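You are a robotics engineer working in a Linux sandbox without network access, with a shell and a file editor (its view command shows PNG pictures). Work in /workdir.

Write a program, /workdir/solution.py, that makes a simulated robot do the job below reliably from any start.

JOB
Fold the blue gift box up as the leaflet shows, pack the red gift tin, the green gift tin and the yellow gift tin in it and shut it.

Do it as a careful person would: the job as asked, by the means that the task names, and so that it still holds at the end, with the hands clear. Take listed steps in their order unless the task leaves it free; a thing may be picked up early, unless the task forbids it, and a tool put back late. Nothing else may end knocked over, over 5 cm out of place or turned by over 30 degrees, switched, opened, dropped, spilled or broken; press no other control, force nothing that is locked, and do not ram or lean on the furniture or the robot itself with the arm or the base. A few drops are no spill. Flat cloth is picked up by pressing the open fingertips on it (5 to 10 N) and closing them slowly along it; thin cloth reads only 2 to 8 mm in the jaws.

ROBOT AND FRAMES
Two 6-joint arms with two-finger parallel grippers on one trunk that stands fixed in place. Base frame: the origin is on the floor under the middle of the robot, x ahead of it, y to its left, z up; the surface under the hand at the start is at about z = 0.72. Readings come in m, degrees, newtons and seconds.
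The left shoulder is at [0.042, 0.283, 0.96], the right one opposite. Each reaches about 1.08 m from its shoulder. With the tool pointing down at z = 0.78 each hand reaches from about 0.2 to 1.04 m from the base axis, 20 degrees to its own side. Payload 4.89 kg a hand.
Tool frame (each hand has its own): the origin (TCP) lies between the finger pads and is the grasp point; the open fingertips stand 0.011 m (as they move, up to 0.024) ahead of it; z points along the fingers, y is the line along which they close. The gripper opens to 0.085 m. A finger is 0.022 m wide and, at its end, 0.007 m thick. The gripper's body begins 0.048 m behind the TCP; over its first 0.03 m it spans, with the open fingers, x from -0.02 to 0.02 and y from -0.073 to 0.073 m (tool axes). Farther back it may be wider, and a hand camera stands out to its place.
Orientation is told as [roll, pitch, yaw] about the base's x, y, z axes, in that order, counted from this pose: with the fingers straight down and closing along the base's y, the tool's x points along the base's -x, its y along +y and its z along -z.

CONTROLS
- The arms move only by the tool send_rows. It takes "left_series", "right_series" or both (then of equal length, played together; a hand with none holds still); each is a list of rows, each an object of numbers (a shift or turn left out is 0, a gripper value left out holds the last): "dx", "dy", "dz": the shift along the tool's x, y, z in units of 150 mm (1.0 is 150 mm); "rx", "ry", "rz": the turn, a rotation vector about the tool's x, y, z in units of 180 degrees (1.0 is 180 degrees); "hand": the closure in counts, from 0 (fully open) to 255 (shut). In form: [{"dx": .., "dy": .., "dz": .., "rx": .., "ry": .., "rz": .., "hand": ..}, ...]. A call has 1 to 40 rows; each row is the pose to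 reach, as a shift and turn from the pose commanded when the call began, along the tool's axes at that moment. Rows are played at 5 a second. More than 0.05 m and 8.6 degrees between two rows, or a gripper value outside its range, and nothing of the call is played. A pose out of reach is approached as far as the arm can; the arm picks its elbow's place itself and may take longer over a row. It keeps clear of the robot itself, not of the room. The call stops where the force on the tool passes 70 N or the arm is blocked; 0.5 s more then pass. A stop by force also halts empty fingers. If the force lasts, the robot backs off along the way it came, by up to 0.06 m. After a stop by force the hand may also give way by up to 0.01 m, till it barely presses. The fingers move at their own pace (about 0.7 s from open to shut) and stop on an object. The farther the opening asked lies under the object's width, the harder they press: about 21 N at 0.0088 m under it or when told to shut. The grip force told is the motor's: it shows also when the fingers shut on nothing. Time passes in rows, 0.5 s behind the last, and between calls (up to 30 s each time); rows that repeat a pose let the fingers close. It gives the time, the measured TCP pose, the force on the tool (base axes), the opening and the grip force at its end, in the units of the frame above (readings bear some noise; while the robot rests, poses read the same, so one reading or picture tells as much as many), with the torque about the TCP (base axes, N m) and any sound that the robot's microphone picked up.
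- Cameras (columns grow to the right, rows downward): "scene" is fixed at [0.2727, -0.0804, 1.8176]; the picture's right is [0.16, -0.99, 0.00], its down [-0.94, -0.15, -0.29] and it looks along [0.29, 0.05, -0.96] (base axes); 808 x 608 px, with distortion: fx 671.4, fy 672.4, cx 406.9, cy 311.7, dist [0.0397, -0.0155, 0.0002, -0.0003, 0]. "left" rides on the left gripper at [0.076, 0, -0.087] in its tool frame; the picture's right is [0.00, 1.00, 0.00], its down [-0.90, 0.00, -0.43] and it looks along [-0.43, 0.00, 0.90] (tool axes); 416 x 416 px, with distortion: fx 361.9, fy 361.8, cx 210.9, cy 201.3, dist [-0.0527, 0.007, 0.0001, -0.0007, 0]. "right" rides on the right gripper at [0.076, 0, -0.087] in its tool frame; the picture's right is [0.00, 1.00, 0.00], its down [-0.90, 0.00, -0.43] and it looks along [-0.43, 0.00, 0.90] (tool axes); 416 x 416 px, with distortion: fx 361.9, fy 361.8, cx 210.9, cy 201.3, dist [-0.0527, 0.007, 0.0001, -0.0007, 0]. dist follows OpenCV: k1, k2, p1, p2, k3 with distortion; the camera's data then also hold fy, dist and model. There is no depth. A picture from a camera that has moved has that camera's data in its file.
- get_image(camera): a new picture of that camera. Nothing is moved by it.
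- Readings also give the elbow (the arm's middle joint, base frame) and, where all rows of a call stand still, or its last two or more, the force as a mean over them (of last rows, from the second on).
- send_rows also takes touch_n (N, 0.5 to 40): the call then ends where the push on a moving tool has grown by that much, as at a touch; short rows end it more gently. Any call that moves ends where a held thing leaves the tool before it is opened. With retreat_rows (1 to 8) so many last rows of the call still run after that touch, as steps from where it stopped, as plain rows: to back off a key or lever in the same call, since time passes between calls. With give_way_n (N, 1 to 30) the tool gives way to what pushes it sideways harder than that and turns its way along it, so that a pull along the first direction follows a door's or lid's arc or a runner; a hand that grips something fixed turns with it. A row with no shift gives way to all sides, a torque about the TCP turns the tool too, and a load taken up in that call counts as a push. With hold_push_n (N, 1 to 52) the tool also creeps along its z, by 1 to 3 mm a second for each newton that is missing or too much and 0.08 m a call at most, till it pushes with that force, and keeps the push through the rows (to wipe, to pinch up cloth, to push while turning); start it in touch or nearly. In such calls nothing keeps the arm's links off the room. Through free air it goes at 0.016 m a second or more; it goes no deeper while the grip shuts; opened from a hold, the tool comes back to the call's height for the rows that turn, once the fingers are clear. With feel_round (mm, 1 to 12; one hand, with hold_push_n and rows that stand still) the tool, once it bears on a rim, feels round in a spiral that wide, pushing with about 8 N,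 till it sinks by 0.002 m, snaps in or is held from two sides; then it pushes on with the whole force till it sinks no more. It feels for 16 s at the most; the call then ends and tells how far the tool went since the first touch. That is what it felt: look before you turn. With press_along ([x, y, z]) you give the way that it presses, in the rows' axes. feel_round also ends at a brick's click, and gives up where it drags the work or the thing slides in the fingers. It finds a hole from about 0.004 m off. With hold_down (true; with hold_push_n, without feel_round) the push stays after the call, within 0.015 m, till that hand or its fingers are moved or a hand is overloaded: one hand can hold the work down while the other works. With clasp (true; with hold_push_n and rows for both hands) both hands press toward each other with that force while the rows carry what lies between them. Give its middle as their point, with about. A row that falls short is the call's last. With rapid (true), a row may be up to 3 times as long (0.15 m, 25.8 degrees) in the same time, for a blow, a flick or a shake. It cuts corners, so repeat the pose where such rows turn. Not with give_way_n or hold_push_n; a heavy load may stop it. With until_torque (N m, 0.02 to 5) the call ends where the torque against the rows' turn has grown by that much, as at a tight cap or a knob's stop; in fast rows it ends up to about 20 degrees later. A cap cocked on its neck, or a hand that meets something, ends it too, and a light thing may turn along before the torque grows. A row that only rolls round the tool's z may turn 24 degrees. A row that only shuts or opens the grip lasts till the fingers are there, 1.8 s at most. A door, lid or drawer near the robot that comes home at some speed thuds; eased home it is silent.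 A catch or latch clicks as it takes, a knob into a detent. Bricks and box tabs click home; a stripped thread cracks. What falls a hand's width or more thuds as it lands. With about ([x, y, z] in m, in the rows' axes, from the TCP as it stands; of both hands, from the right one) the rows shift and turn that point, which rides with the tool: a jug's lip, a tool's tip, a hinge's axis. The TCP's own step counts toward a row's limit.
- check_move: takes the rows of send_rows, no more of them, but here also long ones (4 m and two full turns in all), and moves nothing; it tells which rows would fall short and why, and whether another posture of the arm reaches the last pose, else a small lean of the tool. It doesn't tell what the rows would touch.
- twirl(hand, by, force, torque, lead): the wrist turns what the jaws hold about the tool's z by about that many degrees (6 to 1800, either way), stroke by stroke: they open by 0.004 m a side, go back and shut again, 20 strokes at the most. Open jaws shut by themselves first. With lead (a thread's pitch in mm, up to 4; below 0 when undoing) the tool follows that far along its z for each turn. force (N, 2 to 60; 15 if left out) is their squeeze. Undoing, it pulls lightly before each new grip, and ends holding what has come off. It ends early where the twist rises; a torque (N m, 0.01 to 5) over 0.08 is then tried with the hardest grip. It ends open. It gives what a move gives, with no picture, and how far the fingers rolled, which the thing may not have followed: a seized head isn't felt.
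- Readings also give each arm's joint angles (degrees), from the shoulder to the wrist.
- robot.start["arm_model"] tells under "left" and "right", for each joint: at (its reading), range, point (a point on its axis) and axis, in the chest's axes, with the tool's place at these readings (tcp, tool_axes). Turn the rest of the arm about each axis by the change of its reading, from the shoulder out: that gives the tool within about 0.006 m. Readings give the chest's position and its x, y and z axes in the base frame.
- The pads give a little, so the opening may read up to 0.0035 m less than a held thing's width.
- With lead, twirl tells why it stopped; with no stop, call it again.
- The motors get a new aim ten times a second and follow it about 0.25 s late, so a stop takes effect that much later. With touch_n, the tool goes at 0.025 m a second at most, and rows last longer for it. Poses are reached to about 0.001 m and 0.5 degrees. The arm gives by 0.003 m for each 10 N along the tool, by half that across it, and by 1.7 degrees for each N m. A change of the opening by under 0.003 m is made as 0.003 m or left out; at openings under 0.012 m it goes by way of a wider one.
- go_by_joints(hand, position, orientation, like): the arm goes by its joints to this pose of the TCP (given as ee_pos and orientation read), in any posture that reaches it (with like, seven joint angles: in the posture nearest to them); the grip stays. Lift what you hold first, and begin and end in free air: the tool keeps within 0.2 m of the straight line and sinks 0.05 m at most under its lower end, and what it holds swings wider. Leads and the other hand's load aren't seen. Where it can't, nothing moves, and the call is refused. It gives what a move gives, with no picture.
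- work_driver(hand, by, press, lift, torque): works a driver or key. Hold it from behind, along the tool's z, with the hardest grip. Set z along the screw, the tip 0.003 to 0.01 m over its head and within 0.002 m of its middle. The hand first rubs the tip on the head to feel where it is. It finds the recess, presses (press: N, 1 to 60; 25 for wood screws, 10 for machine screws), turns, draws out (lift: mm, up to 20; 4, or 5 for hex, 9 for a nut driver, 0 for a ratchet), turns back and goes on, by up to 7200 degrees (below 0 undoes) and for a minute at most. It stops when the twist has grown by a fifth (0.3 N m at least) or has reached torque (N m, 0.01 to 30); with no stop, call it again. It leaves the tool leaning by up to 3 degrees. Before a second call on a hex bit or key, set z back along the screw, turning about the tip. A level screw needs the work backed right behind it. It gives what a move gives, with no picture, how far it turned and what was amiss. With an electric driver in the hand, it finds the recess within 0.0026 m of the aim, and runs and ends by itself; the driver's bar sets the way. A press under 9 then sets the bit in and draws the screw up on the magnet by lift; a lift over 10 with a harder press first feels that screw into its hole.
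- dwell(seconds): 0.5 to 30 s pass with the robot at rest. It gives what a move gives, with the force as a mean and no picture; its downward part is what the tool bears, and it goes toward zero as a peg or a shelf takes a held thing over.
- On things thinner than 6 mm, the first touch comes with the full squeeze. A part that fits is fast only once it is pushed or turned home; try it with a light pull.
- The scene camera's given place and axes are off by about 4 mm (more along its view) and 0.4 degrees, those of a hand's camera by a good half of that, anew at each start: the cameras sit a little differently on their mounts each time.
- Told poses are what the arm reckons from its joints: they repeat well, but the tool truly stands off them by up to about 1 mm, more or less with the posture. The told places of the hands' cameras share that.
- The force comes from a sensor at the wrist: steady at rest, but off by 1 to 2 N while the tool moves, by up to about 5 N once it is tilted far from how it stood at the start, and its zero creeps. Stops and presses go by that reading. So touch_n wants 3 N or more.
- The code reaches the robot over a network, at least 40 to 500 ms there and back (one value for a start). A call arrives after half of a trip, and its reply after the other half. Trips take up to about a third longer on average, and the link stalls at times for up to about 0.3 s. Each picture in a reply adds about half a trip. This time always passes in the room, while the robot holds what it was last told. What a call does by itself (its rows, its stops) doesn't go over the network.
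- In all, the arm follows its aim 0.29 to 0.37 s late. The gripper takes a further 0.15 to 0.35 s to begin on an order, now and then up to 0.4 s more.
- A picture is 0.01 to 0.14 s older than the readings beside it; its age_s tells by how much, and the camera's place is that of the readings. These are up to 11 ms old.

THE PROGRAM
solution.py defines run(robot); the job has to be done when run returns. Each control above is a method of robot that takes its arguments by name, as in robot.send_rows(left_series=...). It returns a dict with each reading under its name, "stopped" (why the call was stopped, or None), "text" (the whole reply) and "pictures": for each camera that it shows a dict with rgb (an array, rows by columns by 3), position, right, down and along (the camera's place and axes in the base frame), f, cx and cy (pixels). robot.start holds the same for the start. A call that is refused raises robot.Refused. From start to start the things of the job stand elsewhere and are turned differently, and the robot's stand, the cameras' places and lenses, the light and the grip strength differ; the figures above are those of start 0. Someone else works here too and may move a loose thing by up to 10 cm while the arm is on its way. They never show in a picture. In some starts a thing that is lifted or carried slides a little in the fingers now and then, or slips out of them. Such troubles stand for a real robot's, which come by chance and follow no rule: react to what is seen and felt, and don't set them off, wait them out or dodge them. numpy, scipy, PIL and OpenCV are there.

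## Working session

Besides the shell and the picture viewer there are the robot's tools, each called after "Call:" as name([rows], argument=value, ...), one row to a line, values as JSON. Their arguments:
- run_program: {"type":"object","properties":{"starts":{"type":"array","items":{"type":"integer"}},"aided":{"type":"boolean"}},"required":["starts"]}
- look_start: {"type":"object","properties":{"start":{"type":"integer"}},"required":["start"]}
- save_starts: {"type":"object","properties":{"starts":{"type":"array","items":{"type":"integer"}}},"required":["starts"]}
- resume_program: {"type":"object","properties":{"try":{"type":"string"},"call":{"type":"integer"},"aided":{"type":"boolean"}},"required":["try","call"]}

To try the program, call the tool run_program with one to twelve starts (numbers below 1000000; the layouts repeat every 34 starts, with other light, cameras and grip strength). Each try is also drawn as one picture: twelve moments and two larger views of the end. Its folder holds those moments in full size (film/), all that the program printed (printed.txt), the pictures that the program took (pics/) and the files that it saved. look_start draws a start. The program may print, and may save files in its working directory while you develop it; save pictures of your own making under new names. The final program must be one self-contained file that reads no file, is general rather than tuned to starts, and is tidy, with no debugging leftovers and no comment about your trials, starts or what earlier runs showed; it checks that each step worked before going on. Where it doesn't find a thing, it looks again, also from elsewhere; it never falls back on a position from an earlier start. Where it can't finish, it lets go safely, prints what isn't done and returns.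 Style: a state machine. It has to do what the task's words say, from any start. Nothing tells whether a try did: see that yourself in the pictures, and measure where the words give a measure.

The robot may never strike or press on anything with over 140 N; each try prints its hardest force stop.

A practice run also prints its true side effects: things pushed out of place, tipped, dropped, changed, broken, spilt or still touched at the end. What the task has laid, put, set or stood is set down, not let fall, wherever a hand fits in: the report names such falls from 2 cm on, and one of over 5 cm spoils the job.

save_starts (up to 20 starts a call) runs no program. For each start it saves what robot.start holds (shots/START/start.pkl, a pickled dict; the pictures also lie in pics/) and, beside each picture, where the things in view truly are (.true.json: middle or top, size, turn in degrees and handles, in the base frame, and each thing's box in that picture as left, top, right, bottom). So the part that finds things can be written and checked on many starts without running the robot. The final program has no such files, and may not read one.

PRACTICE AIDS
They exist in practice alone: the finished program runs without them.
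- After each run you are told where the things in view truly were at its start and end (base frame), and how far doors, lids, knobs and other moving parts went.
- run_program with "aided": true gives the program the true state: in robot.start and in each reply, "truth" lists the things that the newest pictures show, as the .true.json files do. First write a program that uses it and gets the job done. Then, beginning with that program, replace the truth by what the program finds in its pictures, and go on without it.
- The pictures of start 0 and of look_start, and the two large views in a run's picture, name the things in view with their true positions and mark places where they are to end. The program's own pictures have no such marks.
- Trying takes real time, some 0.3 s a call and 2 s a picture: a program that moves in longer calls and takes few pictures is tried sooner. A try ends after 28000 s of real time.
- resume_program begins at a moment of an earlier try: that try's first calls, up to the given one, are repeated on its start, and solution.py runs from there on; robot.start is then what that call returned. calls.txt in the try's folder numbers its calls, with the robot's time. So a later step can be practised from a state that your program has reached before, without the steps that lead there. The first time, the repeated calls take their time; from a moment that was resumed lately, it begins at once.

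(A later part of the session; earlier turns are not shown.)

View /workdir/v/a.png

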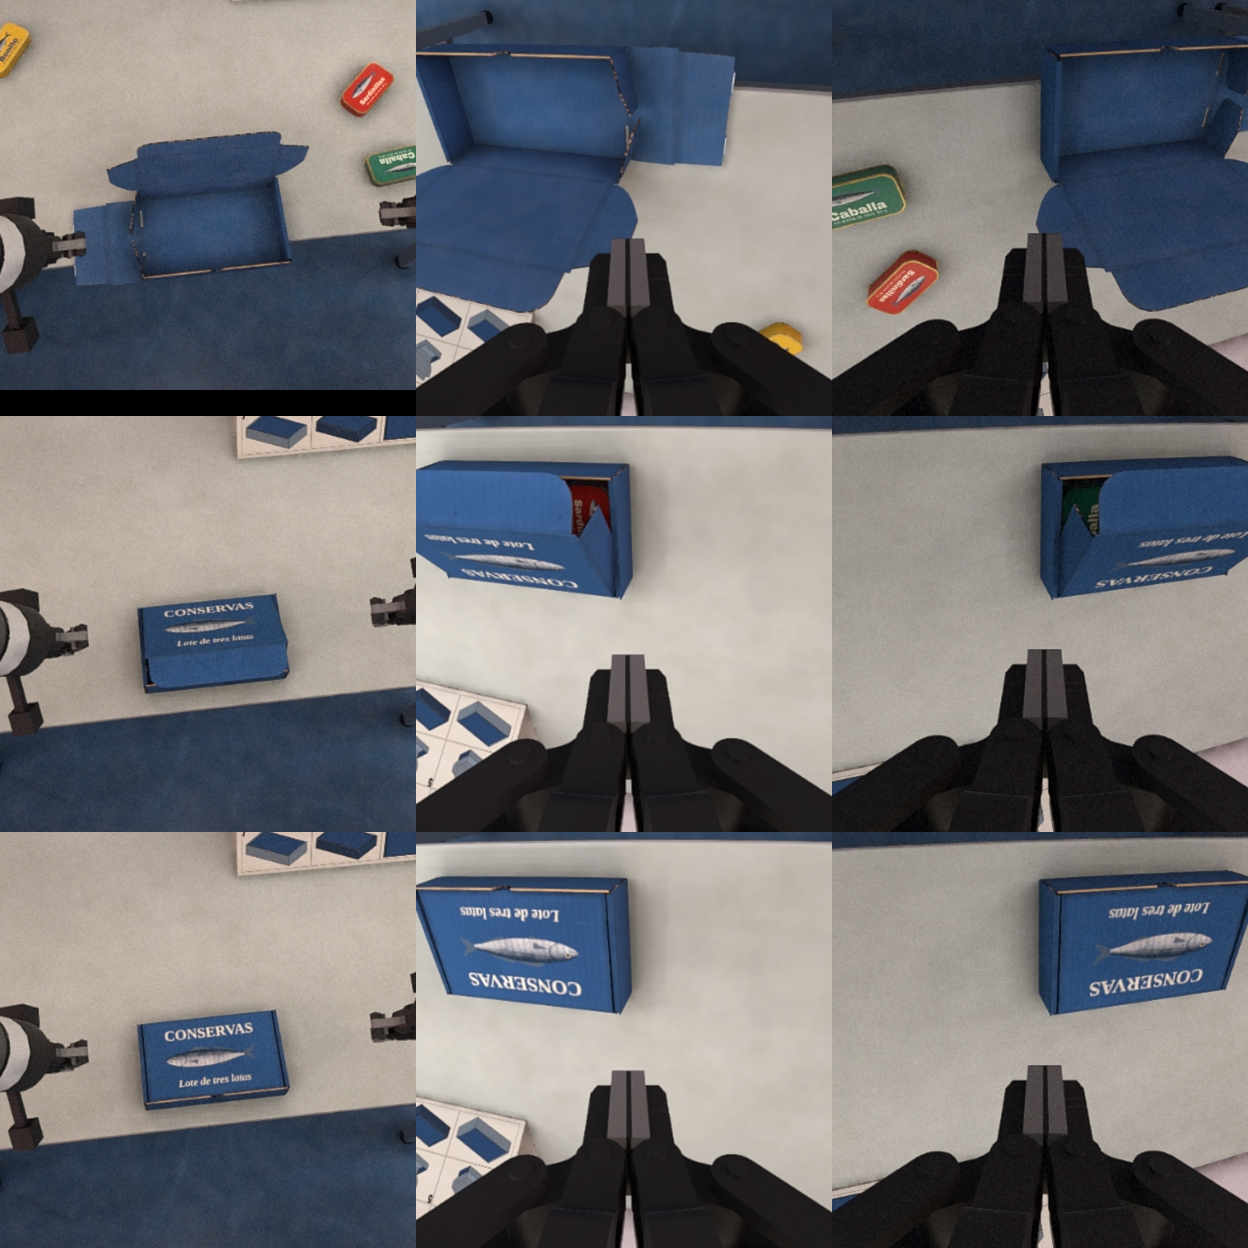

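```bash
cd /workdir/dev; ls -la; cat build.sh; wc -l p*.py; cat p1_motion.py
```

```text
total 3864
drwxr-xr-x 3 agent agent    4096 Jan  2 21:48 .
drwxr-xr-x 9 agent agent    4096 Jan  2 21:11 ..
-rwxr-xr-x 1 agent agent     376 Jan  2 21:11 build.sh
-rw-r--r-- 1 agent agent    1251 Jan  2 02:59 cam.py
-rw-r--r-- 1 agent agent     505 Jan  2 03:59 crop.py
-rw-r--r-- 1 agent agent     760 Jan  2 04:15 drv.py
-rw-r--r-- 1 agent agent    1354 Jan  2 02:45 e1.py
-rw-r--r-- 1 agent agent    2583 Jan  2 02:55 e2.py
-rw-r--r-- 1 agent agent     987 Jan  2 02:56 e3.py
-rw-r--r-- 1 agent agent    2221 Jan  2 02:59 e4.py
-rw-r--r-- 1 agent agent    1180 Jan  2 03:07 e5.py
-rw-r--r-- 1 agent agent    2489 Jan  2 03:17 e6.py
-rw-r--r-- 1 agent agent    4247 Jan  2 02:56 lib0.py
-rw-r--r-- 1 agent agent     553 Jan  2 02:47 mont.py
drwxr-xr-x 2 agent agent    4096 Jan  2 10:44 old
-rw-r--r-- 1 agent agent    7726 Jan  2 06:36 p1_motion.py
-rw-r--r-- 1 agent agent    5741 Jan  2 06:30 p2_model.py
-rw-r--r-- 1 agent agent   18605 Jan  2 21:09 p3_fold.py
-rw-r--r-- 1 agent agent   12942 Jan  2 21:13 p4_eyes.py
-rw-r--r-- 1 agent agent   19808 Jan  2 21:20 p5_job.py
-rw-r--r-- 1 agent agent 3687812 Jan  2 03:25 ref.npy
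-rw-r--r-- 1 agent agent   22655 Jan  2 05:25 sim.py
-rw-r--r-- 1 agent agent    2545 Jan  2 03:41 st_back.pkl
-rw-r--r-- 1 agent agent    2545 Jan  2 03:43 st_ears.pkl
-rw-r--r-- 1 agent agent    3025 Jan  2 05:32 st_flap.pkl
-rw-r--r-- 1 agent agent    2545 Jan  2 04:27 st_folded.pkl
-rw-r--r-- 1 agent agent    2579 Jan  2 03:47 st_pressed.pkl
-rw-r--r-- 1 agent agent    2545 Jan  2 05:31 st_roll.pkl
-rw-r--r-- 1 agent agent     950 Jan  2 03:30 t1.py
-rw-r--r-- 1 agent agent     316 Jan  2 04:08 t2.py
-rw-r--r-- 1 agent agent     487 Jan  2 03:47 t3.py
-rw-r--r-- 1 agent agent     463 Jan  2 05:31 t4.py
-rw-r--r-- 1 agent agent    1007 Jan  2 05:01 t5.py
-rw-r--r-- 1 agent agent     987 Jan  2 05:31 t6.py
-rw-r--r-- 1 agent agent     518 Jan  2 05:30 t7.py
-rw-r--r-- 1 agent agent    2672 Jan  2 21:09 t8.py
-rw-r--r-- 1 agent agent     486 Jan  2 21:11 t9.py
-rw-r--r-- 1 agent agent     659 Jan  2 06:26 v1.py
-rw-r--r-- 1 agent agent    1528 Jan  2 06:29 v2.py
-rw-r--r-- 1 agent agent    1465 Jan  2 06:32 v3.py
-rw-r--r-- 1 agent agent    1122 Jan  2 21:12 v4.py
-rw-r--r-- 1 agent agent    2204 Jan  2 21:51 vlib.py
-rw-r--r-- 1 agent agent    1239 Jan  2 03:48 x0.py
-rw-r--r-- 1 agent agent    1586 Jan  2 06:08 x1.py
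-rw-r--r-- 1 agent agent    5726 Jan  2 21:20 x2.py
-rw-r--r-- 1 agent agent    3304 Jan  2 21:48 x3.py
#!/bin/bash
# build.sh            -> plain solution ; build.sh STOP TIME CORRECT -> with harness
cd /workdir/dev; cat p1_motion.py p2_model.py p3_fold.py p4_eyes.py p5_job.py > ../solution.py
if [ -n "$1" ]; then cat x2.py >> ../solution.py; echo "STOP_AT, TIME_LIMIT, CORRECT = '$1', $2, $3" >> ../solution.py; fi
python3 -m py_compile ../solution.py && wc -l ../solution.py
  182 p1_motion.py
  113 p2_model.py
  308 p3_fold.py
  219 p4_eyes.py
  408 p5_job.py
 1230 total
import collections
import math
import re

import cv2
import numpy as np
from scipy import optimize
from scipy.spatial.transform import Rotation

TABLE = 0.72
HAND = {-1: "left", 1: "right"}
LEFT, RIGHT = -1, 1
DOWN = np.diag([-1.0, 1.0, -1.0])
FAST, STEADY, SLOW = 45, 15, 6          # mm for each row
WIDEST = 85


class Setback(Exception):
    """A step did not go as planned."""


def sin(degrees):
    return math.sin(math.radians(degrees))


def cos(degrees):
    return math.cos(math.radians(degrees))


def wrap(degrees, period=360.0):
    return (degrees + period / 2) % period - period / 2


def turn_matrix(degrees):
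    return np.array([[cos(degrees), -sin(degrees)], [sin(degrees), cos(degrees)]])


def sweep(first, last, step=8.0):
    """Evenly spaced values from first to last."""
    return np.linspace(first, last, max(2, math.ceil(abs(last - first) / step) + 1))


# ---------------------------------------------------------------- moving the hands
# A waypoint is [x, y, z of the fingertips' middle (m), spin, lean to +x, lean to +y (degrees),
# opening (mm), pace (mm a row)]. At spin 0 the hand's camera is on the robot's side.

def tip_ahead(opening):
    """How far the fingertips stand ahead of the TCP (m)."""
    return (math.sqrt(57.5 ** 2 - (opening / 2 - 5.7) ** 2) - 33.0) / 1000


def turn_of(spin, lean_x, lean_y):
    return Rotation.from_rotvec([-lean_y, lean_x, 0.0], degrees=True) * Rotation.from_euler("z", spin, degrees=True)


def spin_and_lean(turn, near):
    """Splits a rotation into the spin next to near and the lean."""
    up = turn.apply([0.0, 0.0, 1.0])
    lean = up[:2] / max(np.hypot(*up[:2]), 1e-9) * math.degrees(math.acos(min(1.0, up[2])))
    spin = (turn_of(0.0, *lean).inv() * turn).as_rotvec(degrees=True)[2]
    return near + wrap(spin - near), *lean


def tool_pose(way):
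    axes = turn_of(*way[3:6]).as_matrix() @ DOWN
    return way[:3] - axes[:, 2] * tip_ahead(way[6]), axes


class Frame:
    """A level frame on the table, in mm: u to the right, v away from the robot at turn 0."""

    def __init__(self, x, y, turn, mirror=1):
        self.origin, self.turn, self.mirror = np.array([x, y], float), turn, mirror
        self.axes = turn_matrix(turn) @ np.array([[0.0, 1.0], [-mirror, 0.0]])

    def side(self, side):
        """The same frame with u toward that side's hand."""
        return Frame(*self.origin, self.turn, side)

    def world(self, points):
        points = np.asarray(points, float) / 1000
        flat = self.origin + points[..., :2] @ self.axes.T
        return flat if points.shape[-1] == 2 else np.concatenate([flat, TABLE + points[..., 2:]], -1)

    def local(self, xy):
        return (np.asarray(xy)[..., :2] - self.origin) @ self.axes * 1000

    def at(self, u, v, z, spin=0.0, lean=(0.0, 0.0), opening=0.0, pace=STEADY):
        return np.array([*self.world([u, v, z]), self.turn + self.mirror * spin,
                         *self.axes @ lean, opening, pace])

    def swung(self, way, point, axis, degrees):
        """A waypoint turned about a line of this frame."""
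        centre = self.world(point)
        turn = Rotation.from_rotvec((self.world(np.add(point, axis)) - centre) * 1000 * self.mirror * degrees,
                                    degrees=True)
        return np.array([*centre + turn.apply(way[:3] - centre),
                         *spin_and_lean(turn * turn_of(*way[3:6]), way[3]), *way[6:]])


class Arms:
    """Plays waypoint paths as rows and keeps track of the commanded poses."""

    def __init__(self, robot):
        self.robot, self.reply = robot, robot.start
        self.way = {side: self.measured(side) for side in HAND}
        self.clicks = 0

    def reading(self, side, name):
        return np.array(self.reply[f"{HAND[side]}_{name}"], float)

    def opening(self, side):
        return float(self.reading(side, "width")) * 1000

    def measured(self, side, opening=None):
        """The measured pose as a waypoint."""
        turn = Rotation.from_euler("xyz", self.reading(side, "orientation"), degrees=True)
        joints = self.reading(side, "joint angles")
        opening = min(self.opening(side), WIDEST) if opening is None else opening
        return np.array([*self.reading(side, "ee_pos") - turn.apply([0.0, 0.0, tip_ahead(opening)]),
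                         *spin_and_lean(turn, side * (joints[0] - joints[6])), opening, FAST])

    def resume(self, side):
        """Takes a hand's pose anew from the readings if it has come to differ from the commanded one."""
        way = self.measured(side, self.way[side][6])
        if np.linalg.norm(way[:3] - self.way[side][:3]) > 0.003 and np.linalg.norm(self.reading(side, "force")) < 6:
            self.way[side] = way

    def like(self, side, dz=0.0, z=None, opening=None, pace=STEADY):
        """The present waypoint with another height (mm) or opening."""
        way = self.way[side].copy()
        way[2] = way[2] + dz / 1000 if z is None else TABLE + z / 1000
        way[6] = way[6] if opening is None else opening
        way[7] = pace
        return way

    def rows_between(self, first, last):
        (p0, r0), (p1, r1) = tool_pose(first), tool_pose(last)
        turn = np.linalg.norm([last[3] - first[3], np.hypot(*(last[4:6] - first[4:6]))])
        turn = max(turn, math.degrees(Rotation.from_matrix(r0.T @ r1).magnitude()))
        return max(1, math.ceil(np.linalg.norm(p1 - p0) * 1000 / last[7] - 0.01), math.ceil(turn / 7.8))

    def go(self, paths, carrying=False, **options):
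        """Plays {side: [waypoints]} together. A hand that only lost touch with the card goes on."""
        tracks = {side: [] for side in paths}
        now = {side: self.way[side] for side in paths}
        for index in range(max(map(len, paths.values()))):
            goal = {side: path[min(index, len(path) - 1)] for side, path in paths.items()}
            count = max(self.rows_between(now[side], goal[side]) for side in paths)
            for side in paths:
                tracks[side] += list(np.linspace(now[side], goal[side], count + 1)[1:])
            now = goal
        for first in range(0, max(map(len, tracks.values())), 40):
            part = {side: track[first:first + 40] for side, track in tracks.items()}
            series = {f"{HAND[side]}_series": self.as_rows(side, track) for side, track in part.items()}
            self.reply = self.robot.send_rows(**series, **options)
            self.clicks += "click" in self.reply["text"]
            stopped = self.reply["stopped"]
            if not stopped:
                self.way.update({side: track[-1] for side, track in part.items()})
                continue
            row = re.search(r"row (\d+)", stopped)
            row = first + (int(row[1]) - 1 if row else 0)
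            rest = {side: tracks[side][row:] if side in tracks else [self.way[side]] for side in HAND}
            self.way = {side: self.measured(side, rest[side][0][6]) for side in HAND}
            if "left the tool" in stopped and not carrying:
                return self.go(rest, **options)
            raise Setback(f"a move was stopped: {stopped}")

    def move(self, side, *ways, **options):
        return self.go({side: ways}, **options)

    def as_rows(self, side, track):
        origin, axes = tool_pose(self.way[side])
        rows = []
        for way in track:
            position, turned = tool_pose(way)
            shift = axes.T @ (position - origin) / 0.15
            turn = Rotation.from_matrix(axes.T @ turned).as_rotvec() / math.pi
            row = dict(zip(("dx", "dy", "dz", "rx", "ry", "rz"), map(float, [*shift, *turn])))
            rows.append({**row, "hand": float(np.clip(255 * (1 - way[6] / WIDEST), 0, 255))})
        return rows
```

```bash
cd /workdir/dev; cat p2_model.py
```

```text
# ---------------------------------------------------------------- the box and the tins (mm)
# The blank lies inside up in its own frame: u to the right, v toward the lid. Every crease folds upward.

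CARD = 1.6
BASE_U, BASE_V = 115.8, 66.1
WALL_U, WALL, WALL_TOP = 113.4, 52.0, 4.8
LID_U, LID, FLAP = 107.4, 129.7, 46.9
WALL_FACE = BASE_U + 1.5
RIM = WALL + CARD / 2
TIN_LENGTH, TIN_WIDTH, TIN_HEIGHT, TIN_CORNER = 102.0, 54.0, 22.0, 14.0
ALONG_U, ALONG_V, UPRIGHT = np.eye(3)


def arc(centre, radius, first, last):
    return [(centre[0] + radius * cos(angle), centre[1] + radius * sin(angle)) for angle in sweep(first, last, 23)]


def both_halves(half):
    """An outline that is symmetric about its panel's middle line."""
    return half + [(out, -across) for out, across in half[::-1]]


class Panel:
    """A rigid piece of the blank. Its outline is given as (out from its crease, across)."""

    def __init__(self, parent, crease, outward, across, outline):
        self.parent, self.crease = parent, np.array([*crease, CARD / 2])
        self.axis = np.cross([*outward, 0], UPRIGHT)
        self.outline = crease + np.array(outline, float) @ np.array([outward, across])


def blank_panels():
    lid_v = BASE_V + WALL
    wall = [(0, WALL_U), (WALL, WALL_U)]
    panels = {
        "base": Panel(None, (0, -BASE_V), (0, 1), (1, 0), both_halves([(0, BASE_U), (2 * BASE_V, BASE_U)])),
        "front": Panel("base", (0, -BASE_V), (0, -1), (1, 0), both_halves(wall + arc((WALL, 0), 10.5, 90, 170))),
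        "back": Panel("base", (0, BASE_V), (0, 1), (1, 0), both_halves(wall)),
        "lid": Panel("back", (0, lid_v), (0, 1), (1, 0), both_halves([(0, LID_U), (LID, LID_U)])),
        "flap": Panel("lid", (0, lid_v + LID), (0, 1), (1, 0),
                      both_halves([(0, 103.4)] + arc((FLAP - 20, 83.4), 20, 90, 0)))}
    ear = [(0, 2), (0, 51), (36.6, 48.4), (61.8, 35.4), (61.8, 6), (58.6, 2.2)]
    wing = [(0, 1.5), (6.6, 3), (15, 8.7), (20, 13.7), (27.4, 23.7), (38.2, 43.7), (44, 57), (44, 110), (0, 126)]
    for side, name in HAND.items():
        def beside(parent, u, v, outline, across=1):
            return Panel(parent, (side * u, v), (side, 0), (0, across), outline)

        panels[f"{name} front ear"] = beside("front", WALL_U, -BASE_V, ear, -1)
        panels[f"{name} back ear"] = beside("back", WALL_U, BASE_V, ear)
        panels[f"{name} wing"] = beside("lid", LID_U, lid_v, wing)
        panels[f"{name} outer"] = beside("base", BASE_U, 0, both_halves([(0, 65.5), (WALL, 65.5)]))
        panels[f"{name} top"] = beside(f"{name} outer", BASE_U + WALL, 0, both_halves([(0, 63.5), (WALL_TOP, 63.5)]))
        panels[f"{name} inner"] = beside(f"{name} top", BASE_U + WALL + WALL_TOP, 0,
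                                         both_halves([(0, 63.2), (50.5, 60.3)]))
    return panels


class Blank:
    """The panels, with points along their outlines and a map of which panel lies where when flat."""

    CORNER = np.array([-240, -130])

    def __init__(self):
        self.panels = blank_panels()
        self.labels = np.full((440, 480), -1, np.int16)
        points, normals, owners = [], [], []
        for index, panel in enumerate(self.panels.values()):
            outline = panel.outline
            cv2.fillPoly(self.labels, [np.int32((outline - self.CORNER) * 16)], index, shift=4)
            clockwise = np.sign(cv2.contourArea(np.float32(outline), oriented=True))
            for first, last in zip(outline, np.roll(outline, -1, 0)):
                step = last - first
                count = round(np.hypot(*step) / 6)
                points += [first + step * (i + 0.5) / count for i in range(count)]
                normals += [clockwise * np.array([step[1], -step[0]]) / np.hypot(*step)] * count
                owners += [index] * count
        self.owners = np.array(owners)
        self.points = np.pad(points, ((0, 0), (0, 1)), constant_values=CARD / 2)
        self.normals = np.pad(normals, ((0, 0), (0, 1)))
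        self.cut = self.label_at(self.points + 2 * self.normals) < 0

    def label_at(self, points):
        column, row = np.moveaxis(np.rint(np.clip(points[..., :2] - self.CORNER, 0, [479, 439])).astype(int), -1, 0)
        return self.labels[row, column]

    def folded(self, frame, angles):
        """For each panel, the turn and shift that take it from the flat blank to the base frame (mm)."""
        level = np.eye(3)
        level[:2, :2] = frame.axes
        placed = {None: (level, frame.world((0, 0, 0)) * 1000)}
        for name, panel in self.panels.items():
            turn, shift = placed[panel.parent]
            fold = cv2.Rodrigues(panel.axis * math.radians(angles.get(name, 0.0)))[0]
            placed[name] = turn @ fold, shift + turn @ (panel.crease - fold @ panel.crease)
        return [np.array(part) for part in zip(*list(placed.values())[1:])]

    def placed(self, turns, shifts, index, points):
        """Where points come to lie that belong with these outline points."""
        return np.einsum("nij,nj->ni", turns[self.owners[index]], points) + shifts[self.owners[index]]

    def first_hit(self, turns, shifts, eye, points):
        """How far before each point the line of sight first meets a panel; -inf where it meets none."""
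        distance = np.linalg.norm(points - eye, axis=1)
        start = np.einsum("pji,pj->pi", turns, eye - shifts)[:, None]
        along = np.einsum("pji,nj->pni", turns, (points - eye) / distance[:, None])
        reach = (CARD / 2 - start[..., 2]) / np.where(along[..., 2] == 0, 1e-9, along[..., 2])
        hit = self.label_at(start + reach[..., None] * along) == np.arange(len(turns))[:, None]
        return np.where(hit & (reach > 0), distance - reach, -np.inf).max(0)


BLANK = Blank()
```

```bash
cd /workdir/dev; cat p3_fold.py
```

```text
# ---------------------------------------------------------------- the strokes
# Paths are given in the box's frame, seen from the working hand: u points to that hand's side.

CLEAR = 260             # height (mm) at which a hand passes over the standing lid
INWARD = -90            # spin with the camera toward the other hand
OUTWARD = 90
GRIP = TIN_WIDTH - 10   # opening asked on a tin
CARRY = 40              # height of the fingertips at which a held tin passes over the others


def tip_height(lean):
    """Height of the fingertips' middle when their lowest edge lies on the card."""
    return CARD + 11 * abs(sin(lean))


def push_point(hinge, toward, angle, reach, stand_off):
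    """(along, z) of a point that lies behind a panel which has turned by angle about its hinge."""
    return (hinge + toward * (reach * cos(angle) + stand_off * sin(angle)),
            CARD / 2 + reach * sin(angle) - stand_off * cos(angle))


class Moves:
    """The strokes of the job, for the box and the table's edge as they were last seen."""

    def __init__(self, arms):
        self.arms, self.box, self.table = arms, None, None

    def edge_v(self, side, u):
        """Where the table's edge passes under the box at this u."""
        return -self.table.local(self.box.side(side).world((u, 0)))[1] / cos(self.box.turn - self.table.turn)

    def watch(self, side):
        """Where a hand waits, with the whole box in its camera's view."""
        square = Frame(*self.box.origin, self.table.turn)
        return square.side(side).at(195, -60, 285, lean=(16, -11), pace=FAST)

    def overlook(self, side, u=330, v=20, spin=0):
        """A pose high over the table."""
        return self.table.side(side).at(u, v, 330, spin, (10, -4), pace=FAST)

    def hold(self, side, u=52, v=3, lean=(22, -7), spin=OUTWARD, opening=0.0):
        """Presses the box onto the table with the fingertips."""
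        def over(height, pace, out=0):
            return self.box.side(side).at(u + out, v, tip_height(lean[0] if spin else lean[1]) + height, spin, lean, opening, pace)

        self.arms.move(side, over(100, FAST, 30), over(65, 30, 5), over(8, 20), over(-8, 5))

    def let_go(self, side):
        self.arms.move(side, self.arms.like(side, dz=15, pace=SLOW), self.arms.like(side, z=100, pace=30), self.watch(side))

    def slide(self, frames, reach):
        """Presses both hands on the card, that far to either side of the first frame, and takes it through the rest."""
        def on(frame, side, height, pace=STEADY):
            return frame.side(side).at(reach, 0, tip_height(22) + height, OUTWARD, (22, -7), pace=pace)

        first, last = frames[0], frames[-1]
        self.arms.go({side: [on(first, side, 100, FAST), on(first, side, 10, 25), on(first, side, -5, 5),
                             *[on(frame, side, -5) for frame in (*frames, last)],
                             on(last, side, 10, SLOW), on(last, side, 110, 30)] for side in HAND})

    def behind_lid(self, angle, pace=STEADY, more_u=0):
        u, reach, stand_off, spin, *lean = (np.interp(angle, [40, 88, 125], column) for column in (
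            [88, 88, 20], [120, 110, 95], [12, 10, 7], [-70, -20, 0], [75, 55, 25], [0, 28, 22]))
        return self.box.side(LEFT).at(u + more_u, *push_point(BASE_V, 1, angle, reach, stand_off), spin, lean, pace=pace)

    def raise_back(self):
        """Rocks the base over the table's edge so that the lid rises, gets a finger under it and stands it up."""
        arms, behind = self.arms, self.behind_lid
        edge = self.edge_v(RIGHT, 65)
        self.hold(RIGHT, 65, edge - 3, (30, 0), OUTWARD, 36)
        flat = arms.way[RIGHT]
        rock = [self.box.side(RIGHT).swung(flat, (0, edge, 0), ALONG_U, angle) for angle in sweep(0, 30, 4)]
        start = behind(34, 30, 100)
        arms.go({RIGHT: [flat, *rock], LEFT: [start + [0, 0, 0.08, 0, 0, 0, 0, 15], start]})
        arms.move(LEFT, behind(34, 25))
        arms.move(RIGHT, *rock[::-1])
        arms.move(LEFT, *map(behind, sweep(34, 92)), behind(92))
        arms.move(LEFT, *[behind(angle, 25) for angle in sweep(92, 34)], behind(34, 30, 170), self.watch(LEFT))
        self.let_go(RIGHT)

    def fold_back(self):
        """Overfolds the back wall so that it springs back to nearly upright."""
        arms, behind, at = self.arms, self.behind_lid, self.box.side(LEFT).at
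        self.hold(RIGHT, 156, self.edge_v(RIGHT, 156) + 8, (52, 0), INWARD, 36)
        above = at(0, 36, 44, 0, (20, 15), pace=STEADY)
        arms.move(LEFT, behind(34, FAST, 170), behind(34, 30), *map(behind, sweep(34, 130)), above, at(0, 34, 28, 0, (20, 0), pace=8), *[at(0, 34, 8, 0, (20, 0), pace=4)] * 2)
        arms.move(LEFT, at(0, 30, 28, 0, (20, 5), pace=10), *[behind(angle, 25) for angle in sweep(138, 72, 12)], behind(72, 30, 170), self.watch(LEFT))
        self.let_go(RIGHT)

    def fold_front(self):
        """Lifts the overhanging front wall from below and overfolds it."""
        def tip(v, z, lean=33, pace=STEADY):
            return self.box.side(LEFT).at(65, v - 11 * cos(lean), z - 11 * sin(lean), 180, (10, -lean), pace=pace)

        def behind(angle, pace=8, reach=42):
            return tip(*push_point(-BASE_V, -1, angle, reach, CARD / 2), np.interp(angle, [70, 130], [33, 18]), pace)

        self.hold(RIGHT, 55, 12, (14, -16), 0)
        self.arms.move(LEFT, tip(-128, 90, 20, FAST), tip(-130, 0, 25, 25), tip(-116, -32, 30), tip(-104, -32), tip(-104, -12, pace=7),
                       *map(behind, sweep(0, 130, 12)), tip(-18, 40, 8, SLOW), *[tip(-10, 13, 8, 4)] * 2)
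        self.arms.move(LEFT, tip(-18, 40, 8, 10), *[behind(angle, STEADY) for angle in sweep(130, 75, 18)], behind(75, STEADY, 100), self.watch(LEFT))
        self.let_go(RIGHT)

    def fold_ear(self, side, toward, wall_angle):
        """Sweeps the ear of the front (toward = -1) or back (1) wall far in, so that it springs back to square."""
        up = np.array([0, toward * cos(wall_angle), sin(wall_angle)])
        inward = np.array([0, -toward * sin(wall_angle), cos(wall_angle)])
        root = np.array([WALL_U, toward * BASE_V, CARD / 2]) + 26 * up

        def behind(angle, pace=12, reach=44, lift=0):
            along, normal = cos(angle) * ALONG_U + sin(angle) * inward, cos(angle) * inward - sin(angle) * ALONG_U
            stand_off = 11 * abs(cos(angle)) + 6 * abs(sin(angle))
            return self.box.side(side).at(*root + reach * along - stand_off * normal + lift * UPRIGHT,
                                          lean=(42, np.interp(angle, [30, 120], [0, -toward * 16 - 6])), pace=pace)

        approach = [behind(0, FAST, 150, 80), behind(-45, 30, 110, 40), behind(-80, 25, 75)]
        if toward < 0:
            approach = [behind(-20, FAST, 80, 90), behind(-80, 30, 48, 45)]
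        self.arms.move(side, *approach, behind(-80, STEADY),
                       *map(behind, sweep(-65, 152, 15)), behind(152))
        self.arms.move(side, *[behind(angle, 20) for angle in sweep(152, 65, 25)], behind(50, 25, 65, 20),
                       behind(25, 30, 130, 70))

    def crease_side(self, side):
        """Scoops up an overhanging side, takes its inner wall and bends the top of the wall with a twist."""
        at = self.box.side(side).at
        edge = self.edge_v(side, 220) - 27

        def fork(outer, inner, v=-8.0, opening=0.0, reach=28, off=0.0, pace=8):
            u, z = np.sum([push_point(BASE_U, 1, outer, WALL, 0), push_point(0, 1, (outer + inner) / 2, WALL_TOP, 0),
                           push_point(0, 1, inner, reach, off), (0, -CARD)], 0)
            return at(u, v, z, lean=(90 - inner, 0), opening=opening, pace=pace)

        def scoop(u, z, pace=STEADY):
            return at(u - 20 * cos(56), edge, z + 20 * sin(56), lean=(56, -8), opening=40, pace=pace)

        self.arms.move(side, scoop(260, 80, FAST), scoop(250, 5, 25), scoop(235, -7), scoop(203, -22), scoop(203, -5),
                       fork(25, 34, edge, 40, off=-17), fork(34, 34, edge, 40, off=-19),
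                       fork(34, 34, opening=16, off=-7), *[fork(34, 34)] * 4)
        self.arms.move(side, *[fork(np.interp(inner, [34, 100], [34, 12]), inner) for inner in sweep(34, 128, 7.7)], fork(12, 128))
        self.arms.move(side, *[fork(outer, np.interp(outer, [12, 70], [128, 125])) for outer in sweep(12, 70, 10)], fork(70, 125))
        self.arms.move(side, *[fork(outer, outer + 57) for outer in sweep(68, 36, 7.7)], *[fork(36, 93, opening=40)] * 3,
                       fork(36, 93, opening=40, reach=75, pace=STEADY))

    def press_ears(self, side):
        """Presses both ears of a side down, which stands the front and back walls upright and holds the box."""
        def over(u, z, opening, pace):
            return self.box.side(side).at(u, -2, z, OUTWARD, (14, 0), opening, pace)

        self.arms.move(side, over(135, 110, 52, FAST), over(123, 70, 52, 20), over(123, 54, 52, 8), over(121, 45, 38, 4), over(106, 41, 32, 4), over(106, 34, 27, 4))

    def astride_wall(self, side, outer, inner, pace=SLOW):
        """The pose with one fingertip at each of these points (u, z)."""
        (u, z), (du, dz) = np.add(outer, inner) / 2, np.subtract(outer, inner)
        return self.box.side(side).at(u, -4, z, lean=(math.degrees(math.atan2(-dz, du)), -4), opening=math.hypot(du, dz), pace=pace)

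    def raise_side(self, side):
        """One finger stands the outer wall up while the other comes to lie over the inner wall."""
        def behind(angle, reach=38, pace=8):
            outer = push_point(BASE_U, 1, angle, reach, 1)
            return self.astride_wall(side, outer, np.add(outer, (-80 * cos(50), 80 * sin(50))), pace)

        self.arms.move(side, behind(50, 125, 25), behind(14, 85, STEADY), behind(15, 50), *map(behind, sweep(35, 88, 12)),
                       self.astride_wall(side, (WALL_FACE, 37), (86, 86)), self.astride_wall(side, (WALL_FACE, 37), (84, 68)))

    def roll_side(self, side):
        """The inner finger tucks the inner wall down over the ears, and the jaws close on the double wall."""
        astride = self.astride_wall
        self.arms.move(side, astride(side, (WALL_FACE, 35), (82, 45)), astride(side, (WALL_FACE, 28), (82, 28)),
                       astride(side, (WALL_FACE, 22), (94, 22), 4), astride(side, (WALL_FACE + 3, 20), (104, 20), 4))
        self.arms.move(side, *[self.box.side(side).at(WALL_U, -4, 19, lean=(0, -4), pace=4)] * 4)

    def lock_side(self, side):
        """Leans the hand till its palm bears on the top of the wall. The jaws bring the tabs over their slots, and as
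        they open again the palm drives them home."""
        arms, at = self.arms, self.box.side(side).at

        def astride(z, opening=0.0, pace=3):
            return at(WALL_U, 47, z, lean=(0, -53), opening=opening, pace=pace)

        heard = arms.clicks
        arms.move(side, *[at(WALL_U, -4, 19, lean=(0, -4), opening=15)] * 5, at(WALL_U, 18, 23, lean=(0, -30), opening=15, pace=SLOW),
                  astride(31, 15, SLOW))
        for depth in (2, -2, -5):
            arms.move(side, astride(20, 15, SLOW), *[astride(20)] * 5, astride(depth), astride(depth))
            arms.move(side, *[astride(depth, 14)] * 5, astride(depth - 2, 14))
            if arms.clicks > heard:
                break
        arms.move(side, *[arms.like(side, opening=20)] * 3, astride(31, 20, SLOW), at(WALL_U, 5, 28, lean=(0, -15), opening=20, pace=STEADY))
        return arms.clicks > heard

    def leave_wall(self, side):
        self.arms.move(side, self.arms.like(side, z=85, pace=20), self.watch(side))

    def flap_grip(self, side, lid, fold=0.0, opening=0.0, reach=19, pace=10):
        """The pose of a hand that holds the tuck flap, with the lid that far from shut and the flap folded so far."""
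        lean = lid - 90 - fold
        upright = self.box.side(side).at(40 + 0.2 * reach, BASE_V + 3, RIM + LID + reach, OUTWARD, (11, 0), opening, pace)
        folded = self.box.side(side).swung(upright, (0, BASE_V + 3, RIM + LID), ALONG_U, fold)
        return self.box.side(side).swung(folded, (0, BASE_V + 3, RIM), ALONG_U, 90 - lid)

    def pinch_lid(self, side, lid=93):
        """Takes the standing lid by its tuck flap."""
        self.arms.move(side, self.flap_grip(side, lid, 0, 75, 80, FAST),
                       self.flap_grip(side, lid, 0, 75, pace=20), *[self.flap_grip(side, lid)] * 5)

    def release_lid(self, side):
        arms = self.arms
        arms.move(side, *[arms.like(side, opening=50)] * 4, arms.like(side, z=CLEAR, opening=50, pace=25), self.watch(side))

    def fold_wing(self, side, lid_angle=87, most=172):
        """Sweeps a wing of the standing lid far in, so that it springs back to nearly square."""
        root = np.array([LID_U, BASE_V + 125 * cos(lid_angle), 125])

        def behind(angle, pace=10, reach=30, lift=0):
            along, normal = cos(angle) * ALONG_U - sin(angle) * ALONG_V, -cos(angle) * ALONG_V - sin(angle) * ALONG_U
            stand_off = 11 * abs(cos(angle)) + 6 * abs(sin(angle))
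            return self.box.side(side).at(*root + reach * along - stand_off * normal + lift * UPRIGHT,
                                          lean=(50, np.interp(angle, [30, 120], [0, -20])), pace=pace)

        self.arms.move(side, behind(0, FAST, 140, 30), behind(-25, 25, 80), behind(-40, STEADY, 36), *map(behind, sweep(-20, most, 15)), behind(most))
        self.arms.move(side, *[behind(angle, 20) for angle in sweep(most, 65, 25)], behind(50, 25, 65, 10), behind(25, 30, 130, 30))

    def fold_flap(self, lid=93, most=138):
        """The right hand, which holds the tuck flap, lays the lid back and overfolds the flap."""
        arms, grip = self.arms, self.flap_grip
        arms.move(RIGHT, *[grip(RIGHT, angle, angle - lid + 8 * (angle > lid)) for angle in sweep(lid, 168, 5)],
                  *[grip(RIGHT, 168, fold) for fold in sweep(85, most, 7)], grip(RIGHT, 168, most))
        arms.move(RIGHT, *[grip(RIGHT, 168, fold) for fold in sweep(most, 76, 7)], *[grip(RIGHT, angle, 76) for angle in sweep(168, 112, 6)])
        arms.move(RIGHT, *[grip(RIGHT, 112, 76, 30)] * 4, grip(RIGHT, 112, 76, 30, 70, STEADY))
        arms.move(RIGHT, arms.like(RIGHT, z=CLEAR, pace=30))

    def shut_lid(self):
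        """The right hand lowers the lid and tucks its flap in behind the front wall; the left one backs the box."""
        arms, at = self.arms, self.box.side(RIGHT).at

        def on_lid(angle, reach, off=CARD):
            return np.array([BASE_V - reach * cos(angle) + off * sin(angle), RIM + reach * sin(angle) + off * cos(angle)])

        def on_flap(angle, fold, reach=27):
            return on_lid(angle, LID + reach * cos(fold) + CARD * sin(fold), -reach * sin(fold) + CARD * cos(fold))

        def astride(rear, front, pace=SLOW):
            (v, z), (dv, dz) = (rear + front) / 2, rear - front
            return at(5, v, z, OUTWARD, (8, math.degrees(math.atan2(-dz, dv))), math.hypot(dv, dz), pace)

        def lowering(angle, pace=10):
            rear, lean = on_lid(angle, LID - 36), np.interp(angle, [30, 70], [8, 0])
            if angle > 80:
                rear = on_lid(angle, LID) - (0, np.interp(angle, [80, 130], [35, 16]))
            return astride(rear, rear - 84 * np.array([cos(lean), sin(lean)]), pace)

        def tucking(angle, fold):
            return astride(on_lid(angle, LID - 36), on_flap(angle, fold), 3)

        def backing(gap, z, pace):
            return self.box.side(LEFT).at(-2 + max(0, z - 28), BASE_V + 12 + gap, z, lean=(45, 4), pace=pace)

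        above = lowering(142, FAST) + [0, 0, 0.11, 0, 0, 0, 0, 0]
        arms.move(RIGHT, above, lowering(142, STEADY), *map(lowering, sweep(136, 60, 6)))
        arms.move(RIGHT, *map(lowering, sweep(60, 30, 5)))
        arms.move(LEFT, self.box.side(LEFT).at(230, 90, 130, lean=(45, 4), pace=FAST), backing(20, 90, FAST), backing(15, 28, 20), backing(1, 28, SLOW))
        arms.move(RIGHT, *[tucking(30, 72)] * 2, tucking(29, 85), tucking(28, 97), *[tucking(27, 108)] * 2)
        arms.move(RIGHT, tucking(22, 108), tucking(17, 106))
        rear = on_lid(17, LID - 36)
        arms.move(RIGHT, *[astride(rear, rear - 70 * np.array([cos(15), sin(15)]))] * 3,
                  *[astride(on_lid(angle, LID - 36), on_lid(angle, LID - 36) - 70 * np.array([cos(15), sin(15)])) for angle in sweep(17, 0, 4)])
        arms.go({LEFT: [backing(15, 28, STEADY), backing(20, 90, 25), self.watch(LEFT)], RIGHT: [arms.like(RIGHT, dz=20), arms.like(RIGHT, z=100)]})

    def press_lid(self):
        at = self.box.side(RIGHT).at
        self.arms.move(RIGHT, at(0, -48, 95, pace=30), at(0, -48, 64, pace=10), *[at(0, -48, 46, pace=3)] * 2)
        self.arms.move(RIGHT, at(0, -48, 64, pace=SLOW), at(0, -48, 110, pace=30), self.watch(RIGHT))

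    def spread(self, side):
        """Opens the jaws between two packed tins, which pushes them apart to make room for the third."""
        def between(z, opening, pace):
            return self.box.at(0, 4, z, lean=(0, -10), opening=opening, pace=pace)

        self.arms.move(side, between(100, 0, FAST), between(40, 0, 20), between(12, 0, 8), *[between(12, opening, 8) for opening in sweep(14, 66, 7)],
                       *[between(12, 66, 8)] * 2, *[between(12, 50, 8)] * 2, between(100, 50, 20))

    def over_tin(self, frame, z, opening=GRIP, pace=STEADY):
        return frame.at(0, 0, z, lean=(0, -10), opening=opening, pace=pace)

    def take_tin(self, side, tin):
        arms, over = self.arms, self.over_tin
        arms.move(side, over(tin, 34, 74, 25))
        arms.move(side, over(tin, 9, 74, SLOW), touch_n=8)
        arms.move(side, *[over(tin, 9)] * 4)
        if abs(arms.opening(side) - TIN_WIDTH) > 4:
            raise Setback("the jaws missed the tin")
        arms.move(side, over(tin, 18, pace=SLOW), *[over(tin, CARRY)] * 2, carrying=True)

    def set_down(self, side, place, floor=0.0):
        """Lowers the tin from over its place till it lies on the floor there, and lets go of it."""
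        arms, over = self.arms, self.over_tin
        arms.move(side, over(place, floor + 8, pace=4), carrying=True)
        arms.move(side, *[over(place, floor + 8, 61)] * 4, over(place, 30, 61, 8), over(place, 120, 61, 25))

    def carry_to_box(self, side, place):
        def beside(u, v, z, pace):
            return self.box.side(side).at(u, v, z, lean=(0, -10), opening=GRIP, pace=pace)

        self.arms.move(side, beside(285, -10, CARRY, 30), beside(215, -5, CARRY, 25), beside(175, 0, 76, 25),
                       self.over_tin(place, 76, pace=25), self.over_tin(place, 22), carrying=True)
```

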